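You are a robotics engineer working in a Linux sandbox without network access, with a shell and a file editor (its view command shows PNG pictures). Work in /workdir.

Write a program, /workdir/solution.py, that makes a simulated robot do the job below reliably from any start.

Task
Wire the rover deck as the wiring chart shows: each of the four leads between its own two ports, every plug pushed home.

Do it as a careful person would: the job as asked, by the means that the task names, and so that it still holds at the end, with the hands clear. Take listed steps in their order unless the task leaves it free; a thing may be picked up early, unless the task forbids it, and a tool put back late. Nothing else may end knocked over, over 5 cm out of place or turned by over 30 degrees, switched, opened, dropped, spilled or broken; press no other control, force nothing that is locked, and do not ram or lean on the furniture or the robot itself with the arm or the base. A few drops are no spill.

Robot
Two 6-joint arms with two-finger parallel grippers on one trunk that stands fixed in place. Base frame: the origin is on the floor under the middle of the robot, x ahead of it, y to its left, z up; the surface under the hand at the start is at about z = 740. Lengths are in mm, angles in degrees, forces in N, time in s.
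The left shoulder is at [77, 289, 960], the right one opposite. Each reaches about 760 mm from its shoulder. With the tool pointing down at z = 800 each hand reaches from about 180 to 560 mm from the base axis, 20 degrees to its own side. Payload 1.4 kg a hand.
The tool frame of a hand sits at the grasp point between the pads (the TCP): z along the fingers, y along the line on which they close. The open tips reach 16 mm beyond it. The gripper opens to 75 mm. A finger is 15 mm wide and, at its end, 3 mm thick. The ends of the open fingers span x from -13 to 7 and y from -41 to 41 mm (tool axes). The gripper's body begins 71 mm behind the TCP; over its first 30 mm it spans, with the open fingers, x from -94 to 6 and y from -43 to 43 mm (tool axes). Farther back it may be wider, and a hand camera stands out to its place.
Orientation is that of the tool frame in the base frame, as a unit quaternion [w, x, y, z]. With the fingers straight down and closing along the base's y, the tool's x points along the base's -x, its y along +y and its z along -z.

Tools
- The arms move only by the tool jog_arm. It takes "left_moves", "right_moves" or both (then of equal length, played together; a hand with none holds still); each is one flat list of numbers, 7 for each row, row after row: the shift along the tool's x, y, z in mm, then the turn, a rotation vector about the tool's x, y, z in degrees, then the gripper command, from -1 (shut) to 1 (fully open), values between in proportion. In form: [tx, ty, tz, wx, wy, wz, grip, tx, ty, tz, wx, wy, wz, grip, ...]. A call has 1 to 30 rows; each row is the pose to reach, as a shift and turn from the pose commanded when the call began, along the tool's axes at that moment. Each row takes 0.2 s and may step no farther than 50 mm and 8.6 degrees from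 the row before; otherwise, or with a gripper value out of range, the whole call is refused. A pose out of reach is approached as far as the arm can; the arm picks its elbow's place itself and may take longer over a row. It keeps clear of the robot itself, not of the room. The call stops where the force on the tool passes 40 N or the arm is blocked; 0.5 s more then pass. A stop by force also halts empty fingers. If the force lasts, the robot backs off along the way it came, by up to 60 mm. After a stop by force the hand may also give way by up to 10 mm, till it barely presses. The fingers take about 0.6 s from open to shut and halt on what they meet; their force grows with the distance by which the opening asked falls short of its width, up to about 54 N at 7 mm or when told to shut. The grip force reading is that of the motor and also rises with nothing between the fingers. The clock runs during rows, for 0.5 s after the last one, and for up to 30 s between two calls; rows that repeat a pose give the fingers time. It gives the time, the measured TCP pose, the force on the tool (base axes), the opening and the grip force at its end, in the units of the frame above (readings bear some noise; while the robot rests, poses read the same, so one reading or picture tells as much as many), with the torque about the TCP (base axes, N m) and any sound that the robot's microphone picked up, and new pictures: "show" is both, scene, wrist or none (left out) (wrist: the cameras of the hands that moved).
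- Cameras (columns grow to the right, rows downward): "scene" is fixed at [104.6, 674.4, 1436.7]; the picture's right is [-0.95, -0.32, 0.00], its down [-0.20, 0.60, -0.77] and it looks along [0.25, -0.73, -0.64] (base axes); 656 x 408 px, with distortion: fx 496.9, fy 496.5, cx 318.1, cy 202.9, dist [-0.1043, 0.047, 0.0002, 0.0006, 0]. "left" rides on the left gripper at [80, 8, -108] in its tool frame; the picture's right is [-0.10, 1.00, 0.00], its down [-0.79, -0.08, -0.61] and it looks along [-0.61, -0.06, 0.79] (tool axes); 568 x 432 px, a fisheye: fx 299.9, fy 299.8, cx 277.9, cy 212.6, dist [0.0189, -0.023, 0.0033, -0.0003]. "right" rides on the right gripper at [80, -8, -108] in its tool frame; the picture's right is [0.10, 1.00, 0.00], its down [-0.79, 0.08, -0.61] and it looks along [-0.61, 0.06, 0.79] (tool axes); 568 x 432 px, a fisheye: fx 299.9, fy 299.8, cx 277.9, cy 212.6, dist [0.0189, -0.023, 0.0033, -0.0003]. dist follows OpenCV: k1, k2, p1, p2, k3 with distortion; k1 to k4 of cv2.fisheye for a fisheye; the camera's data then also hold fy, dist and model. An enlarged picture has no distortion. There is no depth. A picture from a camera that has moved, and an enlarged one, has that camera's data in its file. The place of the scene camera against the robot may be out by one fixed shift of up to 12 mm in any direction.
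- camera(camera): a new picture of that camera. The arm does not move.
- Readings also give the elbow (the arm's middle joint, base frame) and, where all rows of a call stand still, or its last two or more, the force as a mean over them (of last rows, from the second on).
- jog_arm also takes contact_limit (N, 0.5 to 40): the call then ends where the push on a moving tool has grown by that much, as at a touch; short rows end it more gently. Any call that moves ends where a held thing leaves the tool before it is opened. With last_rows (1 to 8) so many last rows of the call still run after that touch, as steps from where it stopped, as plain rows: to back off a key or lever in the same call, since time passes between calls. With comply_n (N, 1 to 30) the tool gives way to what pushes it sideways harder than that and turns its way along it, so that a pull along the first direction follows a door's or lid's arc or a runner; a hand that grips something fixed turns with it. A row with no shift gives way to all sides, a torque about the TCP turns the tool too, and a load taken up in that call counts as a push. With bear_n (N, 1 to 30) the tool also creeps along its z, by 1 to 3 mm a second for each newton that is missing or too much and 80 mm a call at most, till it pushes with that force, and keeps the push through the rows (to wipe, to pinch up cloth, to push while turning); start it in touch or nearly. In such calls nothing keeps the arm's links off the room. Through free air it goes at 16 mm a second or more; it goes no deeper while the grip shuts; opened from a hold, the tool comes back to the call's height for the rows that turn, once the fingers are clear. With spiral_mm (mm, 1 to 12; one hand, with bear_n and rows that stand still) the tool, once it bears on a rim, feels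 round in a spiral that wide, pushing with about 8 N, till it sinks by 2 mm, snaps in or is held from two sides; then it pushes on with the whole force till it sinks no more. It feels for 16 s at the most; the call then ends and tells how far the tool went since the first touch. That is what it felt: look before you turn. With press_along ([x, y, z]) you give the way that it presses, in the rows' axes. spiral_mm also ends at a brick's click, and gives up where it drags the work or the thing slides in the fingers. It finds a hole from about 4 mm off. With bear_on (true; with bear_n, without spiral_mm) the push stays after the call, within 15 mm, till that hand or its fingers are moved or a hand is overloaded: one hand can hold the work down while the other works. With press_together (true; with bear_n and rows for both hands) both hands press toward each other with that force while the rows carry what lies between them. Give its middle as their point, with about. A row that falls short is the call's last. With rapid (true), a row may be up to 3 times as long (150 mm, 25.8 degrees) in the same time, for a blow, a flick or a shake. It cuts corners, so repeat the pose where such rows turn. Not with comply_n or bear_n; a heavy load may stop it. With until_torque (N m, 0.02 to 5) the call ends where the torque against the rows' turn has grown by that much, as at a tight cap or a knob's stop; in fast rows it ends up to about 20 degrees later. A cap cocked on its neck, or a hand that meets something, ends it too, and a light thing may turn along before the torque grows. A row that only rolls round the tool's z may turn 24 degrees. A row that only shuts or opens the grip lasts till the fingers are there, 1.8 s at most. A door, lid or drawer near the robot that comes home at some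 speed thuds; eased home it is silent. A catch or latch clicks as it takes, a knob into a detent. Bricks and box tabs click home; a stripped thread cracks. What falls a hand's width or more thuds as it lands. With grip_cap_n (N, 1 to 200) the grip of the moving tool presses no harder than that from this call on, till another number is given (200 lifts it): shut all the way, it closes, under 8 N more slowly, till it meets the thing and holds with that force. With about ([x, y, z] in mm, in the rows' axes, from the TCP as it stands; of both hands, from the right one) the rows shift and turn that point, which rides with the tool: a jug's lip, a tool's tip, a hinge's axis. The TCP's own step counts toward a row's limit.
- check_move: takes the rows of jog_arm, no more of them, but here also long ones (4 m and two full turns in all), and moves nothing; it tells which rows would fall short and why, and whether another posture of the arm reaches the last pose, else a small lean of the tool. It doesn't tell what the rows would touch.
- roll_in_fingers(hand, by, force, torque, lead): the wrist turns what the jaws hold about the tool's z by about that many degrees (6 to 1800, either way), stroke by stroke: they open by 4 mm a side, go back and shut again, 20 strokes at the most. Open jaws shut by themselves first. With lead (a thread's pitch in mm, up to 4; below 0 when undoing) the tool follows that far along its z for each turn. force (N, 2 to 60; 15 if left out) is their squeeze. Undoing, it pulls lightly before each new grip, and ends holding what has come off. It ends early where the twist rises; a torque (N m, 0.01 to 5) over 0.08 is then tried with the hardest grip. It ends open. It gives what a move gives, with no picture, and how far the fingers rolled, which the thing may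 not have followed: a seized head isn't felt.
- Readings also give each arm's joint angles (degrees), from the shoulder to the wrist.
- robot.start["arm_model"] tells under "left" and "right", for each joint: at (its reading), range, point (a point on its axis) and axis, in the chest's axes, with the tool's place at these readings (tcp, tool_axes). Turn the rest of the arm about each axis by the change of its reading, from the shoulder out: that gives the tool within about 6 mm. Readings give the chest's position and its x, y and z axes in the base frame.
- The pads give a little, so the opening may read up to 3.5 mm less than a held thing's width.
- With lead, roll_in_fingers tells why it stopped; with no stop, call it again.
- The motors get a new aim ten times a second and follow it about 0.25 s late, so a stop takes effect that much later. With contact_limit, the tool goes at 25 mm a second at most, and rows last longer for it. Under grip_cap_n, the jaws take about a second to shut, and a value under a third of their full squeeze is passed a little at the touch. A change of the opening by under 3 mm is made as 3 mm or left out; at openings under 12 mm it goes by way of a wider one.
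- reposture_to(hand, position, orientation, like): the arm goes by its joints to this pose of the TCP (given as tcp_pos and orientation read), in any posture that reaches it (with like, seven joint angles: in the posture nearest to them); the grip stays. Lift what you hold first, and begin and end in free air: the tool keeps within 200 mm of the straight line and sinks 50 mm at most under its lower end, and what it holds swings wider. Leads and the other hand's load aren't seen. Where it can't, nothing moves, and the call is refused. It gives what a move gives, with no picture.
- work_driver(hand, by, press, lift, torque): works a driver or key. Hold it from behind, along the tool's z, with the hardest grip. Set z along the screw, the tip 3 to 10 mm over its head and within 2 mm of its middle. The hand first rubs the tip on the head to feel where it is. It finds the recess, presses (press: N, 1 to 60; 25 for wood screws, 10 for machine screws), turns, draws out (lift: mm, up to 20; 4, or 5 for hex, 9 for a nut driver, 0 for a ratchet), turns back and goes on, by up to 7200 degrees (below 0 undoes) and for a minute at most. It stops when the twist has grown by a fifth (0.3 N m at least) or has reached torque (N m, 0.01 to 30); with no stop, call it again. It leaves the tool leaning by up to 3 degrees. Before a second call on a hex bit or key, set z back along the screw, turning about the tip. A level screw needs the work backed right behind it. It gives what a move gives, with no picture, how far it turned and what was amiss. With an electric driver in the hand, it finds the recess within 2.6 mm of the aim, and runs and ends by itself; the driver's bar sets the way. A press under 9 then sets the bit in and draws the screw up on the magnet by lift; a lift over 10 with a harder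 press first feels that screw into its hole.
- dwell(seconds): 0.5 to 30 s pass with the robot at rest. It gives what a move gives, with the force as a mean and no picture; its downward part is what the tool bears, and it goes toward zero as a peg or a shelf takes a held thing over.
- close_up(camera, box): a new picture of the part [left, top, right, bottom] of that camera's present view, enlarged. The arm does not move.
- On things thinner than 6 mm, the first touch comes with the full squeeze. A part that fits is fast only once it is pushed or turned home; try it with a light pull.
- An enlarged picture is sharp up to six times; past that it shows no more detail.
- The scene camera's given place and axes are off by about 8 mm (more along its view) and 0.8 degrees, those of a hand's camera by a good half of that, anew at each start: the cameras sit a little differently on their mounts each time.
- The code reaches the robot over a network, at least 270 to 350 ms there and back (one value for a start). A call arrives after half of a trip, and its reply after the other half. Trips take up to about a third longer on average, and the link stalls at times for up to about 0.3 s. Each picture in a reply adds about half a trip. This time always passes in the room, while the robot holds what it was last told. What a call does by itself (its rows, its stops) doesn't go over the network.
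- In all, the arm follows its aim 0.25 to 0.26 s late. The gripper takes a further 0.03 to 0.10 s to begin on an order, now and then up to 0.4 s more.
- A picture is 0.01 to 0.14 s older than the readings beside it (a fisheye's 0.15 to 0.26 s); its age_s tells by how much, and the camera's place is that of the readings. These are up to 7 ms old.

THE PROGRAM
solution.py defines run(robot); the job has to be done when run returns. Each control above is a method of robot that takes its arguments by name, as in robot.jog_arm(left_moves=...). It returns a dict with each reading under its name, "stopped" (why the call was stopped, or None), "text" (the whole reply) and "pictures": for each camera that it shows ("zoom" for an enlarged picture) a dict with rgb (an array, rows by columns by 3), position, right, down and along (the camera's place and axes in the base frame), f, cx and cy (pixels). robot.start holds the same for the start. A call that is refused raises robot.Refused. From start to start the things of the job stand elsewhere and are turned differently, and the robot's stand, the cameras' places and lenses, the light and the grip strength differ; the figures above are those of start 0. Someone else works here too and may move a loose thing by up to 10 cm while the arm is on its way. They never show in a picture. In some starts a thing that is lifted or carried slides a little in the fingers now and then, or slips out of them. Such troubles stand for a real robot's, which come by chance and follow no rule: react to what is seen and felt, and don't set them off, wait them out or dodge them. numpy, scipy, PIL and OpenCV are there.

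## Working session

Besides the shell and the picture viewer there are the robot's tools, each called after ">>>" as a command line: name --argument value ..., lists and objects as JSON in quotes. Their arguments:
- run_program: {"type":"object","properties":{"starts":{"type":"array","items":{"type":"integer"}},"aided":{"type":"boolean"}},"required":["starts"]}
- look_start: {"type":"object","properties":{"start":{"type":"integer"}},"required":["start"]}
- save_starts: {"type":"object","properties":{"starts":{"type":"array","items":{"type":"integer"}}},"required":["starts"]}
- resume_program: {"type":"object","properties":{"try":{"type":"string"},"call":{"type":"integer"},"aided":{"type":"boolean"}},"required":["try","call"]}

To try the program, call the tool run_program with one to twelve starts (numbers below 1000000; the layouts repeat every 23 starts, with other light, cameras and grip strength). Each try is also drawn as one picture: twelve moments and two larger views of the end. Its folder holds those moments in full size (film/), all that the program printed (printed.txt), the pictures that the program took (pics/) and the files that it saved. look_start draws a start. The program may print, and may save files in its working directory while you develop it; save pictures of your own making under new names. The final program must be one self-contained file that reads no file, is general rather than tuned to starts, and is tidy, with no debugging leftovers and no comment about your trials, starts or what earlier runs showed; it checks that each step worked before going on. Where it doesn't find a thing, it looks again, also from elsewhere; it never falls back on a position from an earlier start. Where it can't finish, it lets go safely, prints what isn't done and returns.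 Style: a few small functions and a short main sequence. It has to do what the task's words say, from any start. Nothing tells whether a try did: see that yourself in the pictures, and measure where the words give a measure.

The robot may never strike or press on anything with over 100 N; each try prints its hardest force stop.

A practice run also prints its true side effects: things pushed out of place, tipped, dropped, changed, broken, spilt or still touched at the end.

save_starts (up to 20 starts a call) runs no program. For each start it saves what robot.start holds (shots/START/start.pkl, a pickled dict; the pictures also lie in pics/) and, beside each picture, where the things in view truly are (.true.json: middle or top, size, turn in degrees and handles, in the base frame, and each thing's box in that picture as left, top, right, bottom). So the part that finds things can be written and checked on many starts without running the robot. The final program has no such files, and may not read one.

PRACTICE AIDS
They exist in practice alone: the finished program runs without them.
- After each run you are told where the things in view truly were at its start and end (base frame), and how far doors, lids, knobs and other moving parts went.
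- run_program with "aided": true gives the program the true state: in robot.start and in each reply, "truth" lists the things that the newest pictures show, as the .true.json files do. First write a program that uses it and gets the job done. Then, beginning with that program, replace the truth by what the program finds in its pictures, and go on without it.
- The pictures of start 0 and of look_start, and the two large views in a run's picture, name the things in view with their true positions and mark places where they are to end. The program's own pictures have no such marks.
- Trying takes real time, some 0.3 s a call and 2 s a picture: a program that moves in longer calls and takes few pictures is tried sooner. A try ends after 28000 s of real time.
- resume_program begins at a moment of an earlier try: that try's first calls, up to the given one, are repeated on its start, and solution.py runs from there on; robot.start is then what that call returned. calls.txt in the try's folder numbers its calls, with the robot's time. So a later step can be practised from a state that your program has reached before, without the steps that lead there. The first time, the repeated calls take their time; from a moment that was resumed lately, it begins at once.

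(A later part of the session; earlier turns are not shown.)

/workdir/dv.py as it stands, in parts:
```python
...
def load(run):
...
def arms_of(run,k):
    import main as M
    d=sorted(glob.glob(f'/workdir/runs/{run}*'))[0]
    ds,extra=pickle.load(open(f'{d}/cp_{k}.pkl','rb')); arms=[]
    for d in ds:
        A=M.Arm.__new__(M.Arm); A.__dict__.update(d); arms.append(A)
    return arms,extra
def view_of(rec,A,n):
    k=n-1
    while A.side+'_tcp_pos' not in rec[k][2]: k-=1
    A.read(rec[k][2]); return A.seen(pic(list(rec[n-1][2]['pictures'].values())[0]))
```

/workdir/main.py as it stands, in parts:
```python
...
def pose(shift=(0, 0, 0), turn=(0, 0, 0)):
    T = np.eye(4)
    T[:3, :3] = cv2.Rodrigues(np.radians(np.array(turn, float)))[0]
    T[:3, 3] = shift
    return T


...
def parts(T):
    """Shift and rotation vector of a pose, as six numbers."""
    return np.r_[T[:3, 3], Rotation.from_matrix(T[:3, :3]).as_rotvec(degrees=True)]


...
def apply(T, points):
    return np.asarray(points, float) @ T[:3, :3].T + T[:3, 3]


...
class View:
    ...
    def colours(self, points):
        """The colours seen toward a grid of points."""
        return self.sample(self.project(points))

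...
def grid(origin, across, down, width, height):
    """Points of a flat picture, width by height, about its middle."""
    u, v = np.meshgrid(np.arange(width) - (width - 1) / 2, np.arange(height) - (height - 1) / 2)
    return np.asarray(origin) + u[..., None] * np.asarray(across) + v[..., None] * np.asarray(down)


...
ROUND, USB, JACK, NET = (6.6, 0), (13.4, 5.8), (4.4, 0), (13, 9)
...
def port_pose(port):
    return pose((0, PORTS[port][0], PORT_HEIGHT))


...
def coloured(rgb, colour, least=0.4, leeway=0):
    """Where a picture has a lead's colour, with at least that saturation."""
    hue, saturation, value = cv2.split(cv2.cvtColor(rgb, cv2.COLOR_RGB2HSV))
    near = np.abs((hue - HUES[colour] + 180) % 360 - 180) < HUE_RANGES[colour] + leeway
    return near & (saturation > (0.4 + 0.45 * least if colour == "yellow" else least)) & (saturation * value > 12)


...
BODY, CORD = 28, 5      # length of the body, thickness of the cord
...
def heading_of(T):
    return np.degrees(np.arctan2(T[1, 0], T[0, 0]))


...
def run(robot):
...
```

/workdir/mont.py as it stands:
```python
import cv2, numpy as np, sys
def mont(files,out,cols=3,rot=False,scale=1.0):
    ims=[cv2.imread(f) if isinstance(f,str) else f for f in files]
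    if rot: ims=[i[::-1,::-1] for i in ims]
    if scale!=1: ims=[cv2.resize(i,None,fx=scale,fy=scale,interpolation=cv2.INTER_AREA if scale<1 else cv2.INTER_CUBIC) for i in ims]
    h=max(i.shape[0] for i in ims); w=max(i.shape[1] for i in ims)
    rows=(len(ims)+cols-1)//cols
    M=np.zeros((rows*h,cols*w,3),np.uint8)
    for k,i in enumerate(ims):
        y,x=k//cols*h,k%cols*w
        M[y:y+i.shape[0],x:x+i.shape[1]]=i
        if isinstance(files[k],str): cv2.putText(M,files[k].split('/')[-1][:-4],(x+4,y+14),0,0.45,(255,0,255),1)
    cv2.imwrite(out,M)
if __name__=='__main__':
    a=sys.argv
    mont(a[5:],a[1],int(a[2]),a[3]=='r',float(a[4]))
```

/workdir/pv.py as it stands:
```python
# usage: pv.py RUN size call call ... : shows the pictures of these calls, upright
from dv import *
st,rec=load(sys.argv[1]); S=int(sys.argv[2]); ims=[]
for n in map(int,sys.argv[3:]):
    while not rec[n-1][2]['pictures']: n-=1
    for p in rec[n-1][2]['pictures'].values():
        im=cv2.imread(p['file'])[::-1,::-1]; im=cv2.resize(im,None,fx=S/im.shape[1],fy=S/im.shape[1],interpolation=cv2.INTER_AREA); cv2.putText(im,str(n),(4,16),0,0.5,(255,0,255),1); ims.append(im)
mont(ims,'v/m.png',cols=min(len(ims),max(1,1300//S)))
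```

View /workdir/v/m3.png

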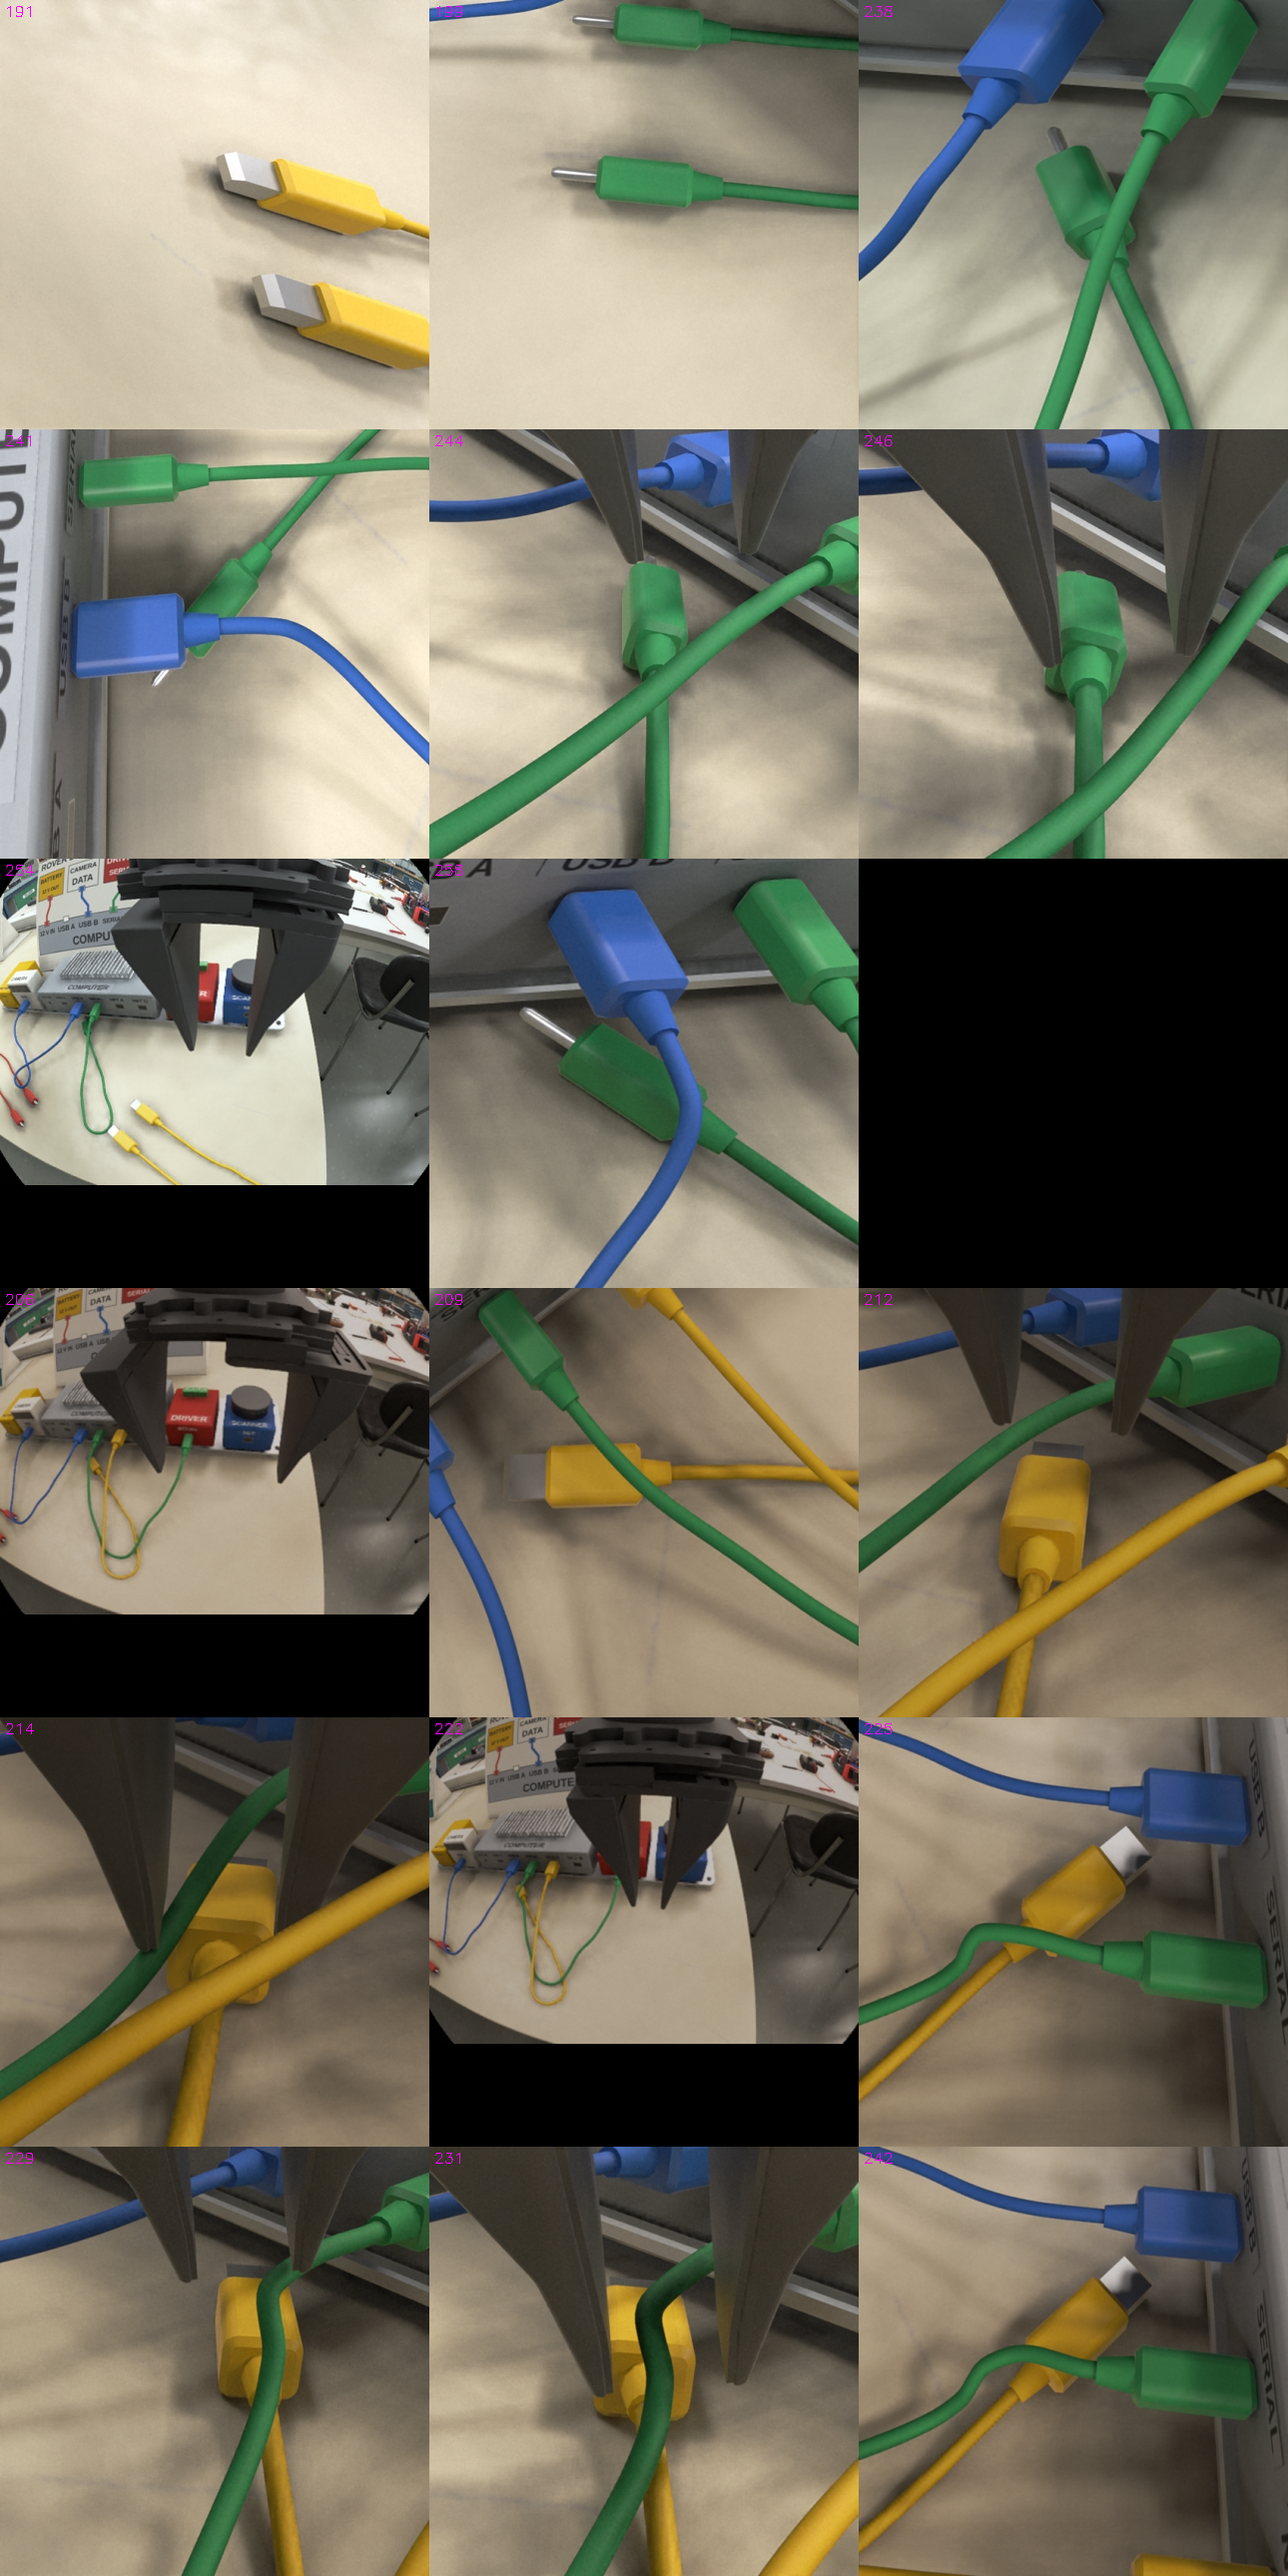

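```bash
cd /workdir && cat > t22.py <<'E'
import subprocess,glob,re
rows=[]
for d in sorted(glob.glob('runs/030_*')+glob.glob('runs/034_*')):
    t=subprocess.run(['python3','jb.py',d[5:]],capture_output=True,text=True).stdout
    first={};done=set()
    for l in t.split('\n'):
        m=re.search(r'@\d+ (\w) (.*?) \[(-?\d+) (-?\d+) r(-?\d+) h(-?\d+)\] (\w) b(\d+)',l)
        if not m: continue
        c,port=m[1],m[2]
        if c in first and c not in done:
            done.add(c); rows.append((c,first[c][0],d[5:].replace('start',''),first[c][1],f'{port:5s} {m[3]} {m[4]} h{m[6]} b{m[8]}'+(' c'+re.search(r' c(\d+)',l[8:])[1] if re.search(r' c(\d+)',l[8:]) else '')))
        if c not in first and port!='over' and re.search(r'=>-?\d',l): first[c]=(port,f'{m[3]} {m[4]} h{m[6]}')
for r in sorted(rows): print(*r[:3],'| from',r[3],'| sib',r[4])
E
python3 t22.py; python3 pv.py 034_start39 640 283 285 289 314 316 318
```

```text
b CAMER 030_0 | from -40 76 h-72 | sib USB B -85 77 h-50 b21
b CAMER 030_1 | from -63 123 h-78 | sib USB B -97 114 h-49 b9
b CAMER 030_15 | from -33 68 h-97 | sib USB B -68 93 h-74 b21
b CAMER 030_2 | from -66 24 h-122 | sib USB B -101 58 h-121 b21
b CAMER 030_21 | from -32 -7 h-93 | sib USB B -73 70 h-39 b21
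b CAMER 030_3 | from -69 31 h-96 | sib USB B -108 70 h-61 b21
b CAMER 030_4 | from -49 120 h-70 | sib USB B -91 105 h-72 b21
b CAMER 030_6 | from -56 38 h-121 | sib USB B -81 87 h-116 b21
b CAMER 034_30 | from -25 57 h-69 | sib USB B -70 55 h-41 b21
b CAMER 034_31 | from -80 55 h-117 | sib USB B -115 73 h-73 b21
b CAMER 034_32 | from -40 87 h-33 | sib USB B -79 91 h-68 b21
b CAMER 034_33 | from -41 80 h-79 | sib USB B -93 90 h-66 b21
b CAMER 034_34 | from -23 137 h-58 | sib USB B -65 114 h-49 b21
b CAMER 034_35 | from -48 121 h-30 | sib USB B -76 76 h-69 b21
b CAMER 034_37 | from -70 109 h-86 | sib USB B -112 104 h-61 b21
b CAMER 034_39 | from -48 144 h-66 | sib USB B -61 95 h-31 b21
b CAMER 034_40 | from -56 76 h-110 | sib USB B -96 92 h-72 b21
b CAMER 034_41 | from -81 31 h-121 | sib USB B -111 63 h-63 b21
b CAMER 034_43 | from -62 28 h-80 | sib USB B -104 36 h-57 b21
b USB B 030_19 | from -103 89 h-103 | sib CAMER -17 53 h-3 b21
b USB B 030_5 | from -67 70 h-67 | sib CAMER -12 152 h26 b25
g DRIVE 030_0 | from -31 11 h87 | sib SERIA -79 -32 h48 b21
g DRIVE 030_1 | from -16 -63 h63 | sib SERIA -64 -89 h45 b21
g DRIVE 030_15 | from -70 -75 h110 | sib SERIA -123 -92 h97 b21
g DRIVE 030_19 | from -16 -49 h63 | sib SERIA -74 -79 h40 b21
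g DRIVE 030_2 | from -72 -127 h109 | sib SERIA -96 -72 h45 b21
g DRIVE 030_21 | from -37 -135 h75 | sib SERIA -44 -100 h16 b21
g DRIVE 030_3 | from -38 -94 h106 | sib SERIA -52 -88 h25 b21
g DRIVE 030_4 | from -63 -106 h119 | sib SERIA -97 -80 h55 b21
g DRIVE 030_5 | from -77 -24 h71 | sib SERIA -118 -19 h59 b21
g DRIVE 030_6 | from -51 -6 h121 | sib SERIA -89 -37 h113 b21
g DRIVE 034_30 | from -18 -35 h74 | sib SERIA -61 -37 h38 b21
g DRIVE 034_31 | from -45 -148 h103 | sib over  -27 -137 h53 b9
g DRIVE 034_33 | from -30 -131 h69 | sib SERIA -70 -112 h62 b21
g DRIVE 034_35 | from -30 -132 h77 | sib SERIA -39 -100 h13 b21
g DRIVE 034_37 | from -33 -62 h74 | sib SERIA -80 -85 h45 b21
g DRIVE 034_39 | from -42 9 h107 | sib SERIA -80 -19 h56 b21
g DRIVE 034_40 | from -39 17 h77 | sib SERIA -92 9 h71 b21
g DRIVE 034_41 | from -92 -27 h52 | sib SERIA -133 -31 h87 b21
g SERIA 034_32 | from -94 -16 h124 | sib over  -30 20 h43 b47
g SERIA 034_34 | from -76 -137 h118 | sib DRIVE -18 -84 h13 b21
g SERIA 034_43 | from -85 -73 h26 | sib DRIVE -135 -140 h89 b21
r 12 V 030_5 | from -185 167 h-101 | sib BATTE -27 143 h-5 b21
r 12 V 034_30 | from -202 40 h-58 | sib BATTE -126 -10 h-91 b21
r 12 V 034_34 | from -179 27 h-73 | sib BATTE -111 3 h-89 b21
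r 12 V 034_37 | from -154 9 h-72 | sib over  -114 20 h-94 b9
r BATTE 030_0 | from -184 30 h-88 | sib 12 V  -231 29 h-100 b21
r BATTE 030_15 | from -79 -20 h-114 | sib 12 V  -115 -5 h-89 b21
r BATTE 030_19 | from -145 185 h-60 | sib 12 V  -188 155 h-81 b21
r BATTE 030_2 | from -177 119 h-82 | sib 12 V  -221 108 h-93 b21
r BATTE 030_21 | from -157 34 h-106 | sib 12 V  -190 60 h-87 b21
r BATTE 030_3 | from -182 42 h-86 | sib 12 V  -224 44 h-97 b21
r BATTE 030_4 | from -158 14 h-99 | sib 12 V  -201 20 h-91 b21
r BATTE 030_6 | from -158 73 h-102 | sib 12 V  -197 82 h-91 b21
r BATTE 034_31 | from -156 145 h-69 | sib 12 V  -199 133 h-85 b21
r BATTE 034_35 | from -154 136 h-60 | sib 12 V  -195 110 h-84 b21
r BATTE 034_40 | from -145 195 h-57 | sib 12 V  -186 150 h-85 b21
r BATTE 034_41 | from -159 109 h-66 | sib 12 V  -222 55 h-95 b21
r BATTE 034_43 | from -150 21 h-66 | sib 12 V  -183 41 h-84 b21
y NET A 030_1 | from -152 -18 h71 | sib SCANN -55 5 h61 b21 c9
y NET A 030_2 | from -202 -46 h81 | sib SCANN -156 -53 h-1 b43
y NET A 030_21 | from -203 -37 h79 | sib SCANN -157 -46 h81 b43 c7
y NET A 030_4 | from -225 -132 h107 | sib SCANN -72 -118 h11 b21
y NET A 030_5 | from -217 -15 h68 | sib SCANN -138 -127 h-23 b21 c71
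y NET A 034_33 | from -115 -4 h76 | sib over  -39 0 h52 b47 c29
y NET A 034_35 | from -208 -57 h95 | sib SCANN -143 8 h114 b21
y NET A 034_37 | from -221 -94 h84 | sib over  -135 -124 h-4 b9 c25
y NET A 034_39 | from -215 -65 h86 | sib over  -168 -70 h68 b45 c46
y SCANN 030_0 | from -149 -92 h55 | sib NET A -207 -73 h82 b21
y SCANN 030_15 | from -179 -37 h109 | sib NET A -216 -53 h91 b21
y SCANN 030_19 | from -158 -72 h70 | sib NET A -219 -64 h87 b21
y SCANN 030_3 | from -153 -80 h63 | sib NET A -196 -56 h77 b21
y SCANN 030_6 | from -155 -30 h94 | sib NET A -200 -36 h84 b21
y SCANN 034_30 | from -155 16 h110 | sib NET A -178 -48 h78 b21
y SCANN 034_31 | from -156 32 h120 | sib NET A -190 -5 h95 b21
y SCANN 034_34 | from -151 -67 h62 | sib NET A -194 -43 h76 b21
y SCANN 034_40 | from -190 -35 h87 | sib NET A -243 -55 h96 b21
y SCANN 034_41 | from -176 -60 h59 | sib NET A -216 -34 h85 b21
y SCANN 034_43 | from -180 -57 h57 | sib over  -163 -71 h62 b47
```

View /workdir/v/m.png

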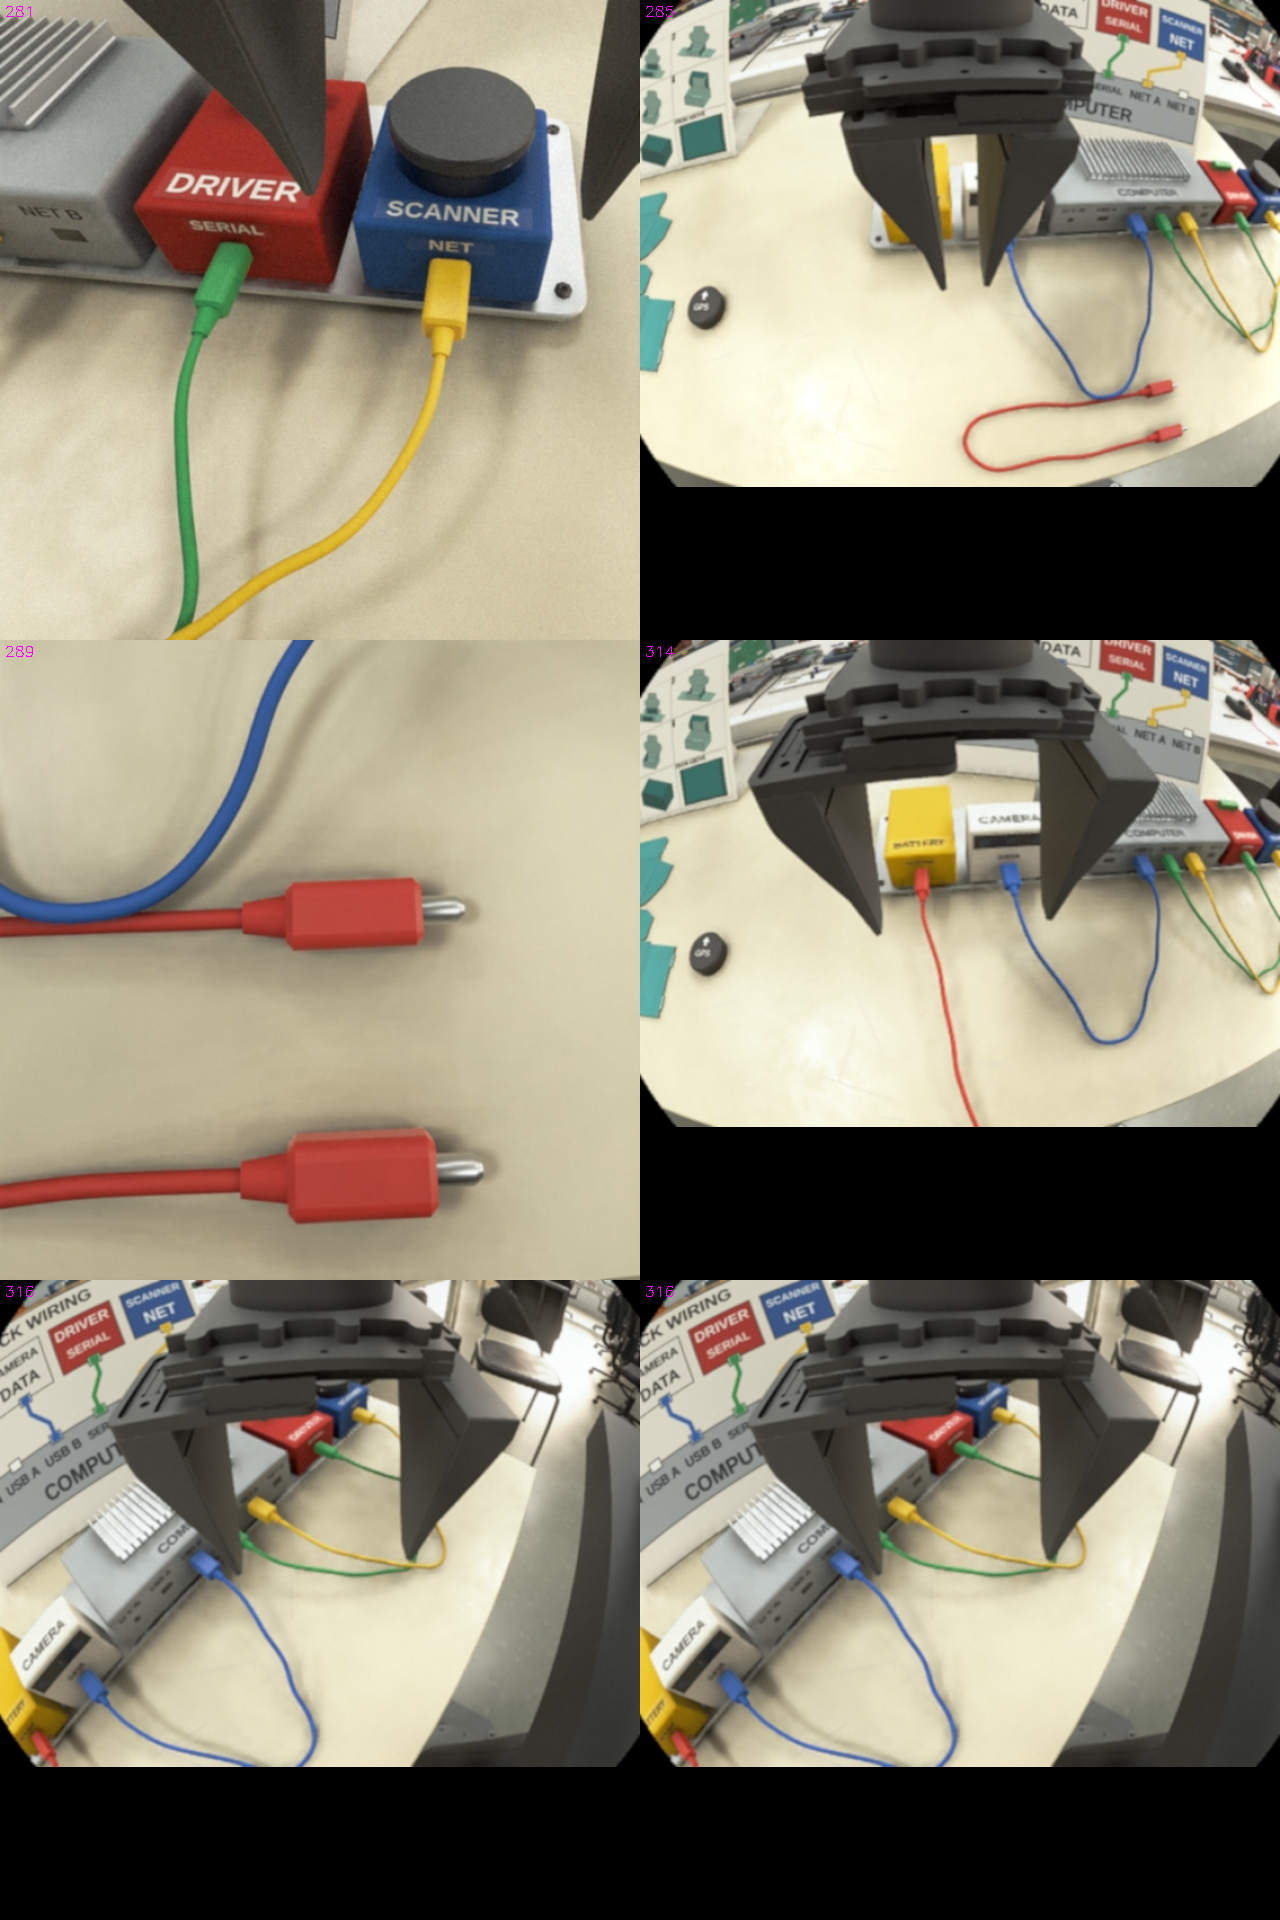

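```bash
cd /workdir && grep -n "down\|width\|pick" runs/034_start32/log.txt | sed -n '/^[0-9]*:24[0-9]/p'; grep -n "down\|width" runs/034_start33/log.txt | tail -6;  grep -B3 "width 0\.\|width [12]\." runs/034_start43/log.txt runs/030_*/log.txt | grep "down\|width"; cat > t23.py <<'E'
from dv import *
import main as M
from main import *
def follow(view, colour, plug):
    eye, tail = view.camera[:3, 3], apply(plug, (-BODY - 9, 0, 0))
    path, lost = [pose(tail + (tail - eye) * (tail[2] - CORD / 2) / (eye - tail)[2], (0, 0, heading_of(plug)))], 0
    strip, turns = grid((-9, 0, 0), (1, 0, 0), (0, 1, 0), 16, 5), np.arange(-30, 31, 3)
    while lost < 6 and len(path) < 80:
        ways = [path[-1] @ pose(turn=(0, 0, turn)) for turn in turns]
        shares = np.array([coloured(view.colours(apply(way, strip)), colour).mean() for way in ways])
        best = np.argmax(shares - np.abs(turns) / 200)
        path.append(ways[best] @ pose((-5, 0, 0)))
        lost = 0 if shares[best] > 0.4 else lost + 1
    return path[:len(path) - lost]
ims=[]
for run,cp,n,colour,plug in [('034_start39',7,285,'red',pose((-193,28,6),(0,0,-93))),('034_start39',8,314,'red',port_pose('BATTERY: 12 V OUT')),('034_start39',8,314,'blue',port_pose('CAMERA: DATA')),
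   ('034_start33',5,206,'yellow',port_pose('COMPUTER: NET A')),('034_start33',5,206,'yellow',pose((-39,0,7),(0,0,52))),('034_start32',6,254,'green',port_pose('COMPUTER: SERIAL'))]:
    st,rec=load(run); arms,w=arms_of(run,cp)
    side=list(rec[n-1][2]['pictures'])[0]; A=arms[side=='right']; v=view_of(rec,A,n)
    path=follow(v,colour,plug); print(run,n,colour,len(path)*5,parts(path[-1]))
    im=v.colours(grid((-130,plug[1,3],2.5),(0,-1,0),(-1,0,0),430,330)).astype(np.uint8)[...,::-1].copy()
    for T in path: cv2.circle(im,(int(215-(T[1,3]-plug[1,3])),int(165-(T[0,3]+130))),1,(255,0,255),-1)
    ims.append(im)
mont(ims,'v/m.png',cols=3)
E
python3 t23.py
```

```text
151:244 pick [-27.48  21.21   6.42  -0.69  -0.55  43.41] hand [-3.24  1.23 36.06]
152:246 pick [-26.27  21.54   6.99  -0.1   -0.85  43.84] hand [ 0.9  -0.96 15.49]
153:247 down [ 3.72 -0.25  4.73] [0.8 0.7 3.8]
154:248 width 0.0
120:215 down [6.21 3.46 6.82] [-2.5 -0.4  5. ]
121:216 width 2.9
127:232 down [ 0.46 -5.19  8.  ] [-2.4  0.6  2.7]
128:233 width 2.0
135:247 down [ 9.94  1.78 16.12] [-5.1 -3.3  8.8]
136:248 width 2.9
runs/034_start43/log.txt-343 down [8.13 2.12 4.18] [-0.2 -0.9  7.9]
runs/034_start43/log.txt:344 width 0.0
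runs/030_start1/log.txt-239 down [ 7.2   7.58 13.97] [-3.5 -0.2  5.9]
runs/030_start1/log.txt:240 width 0.0
runs/030_start5/log.txt-140 down [-3.41 -1.5  18.44] [-10.3  -1.4  16.5]
runs/030_start5/log.txt:141 width 0.0
034_start39 285 red 395 [-238.49   39.67    2.5     0.      0.     84.  ]
034_start39 314 red 225 [-229.88  231.54    2.5     0.      0.     15.  ]
034_start39 314 blue 5 [-13.21 167.27   2.5    0.     0.     0.  ]
034_start33 206 yellow 400 [ -82.59  -55.49    2.5    -0.     -0.   -135.  ]
034_start33 206 yellow 400 [ -48.69  -45.42    2.5    -0.     -0.   -167.  ]
034_start32 254 green 210 [-189.99  -74.08    2.5     0.      0.     90.  ]
```

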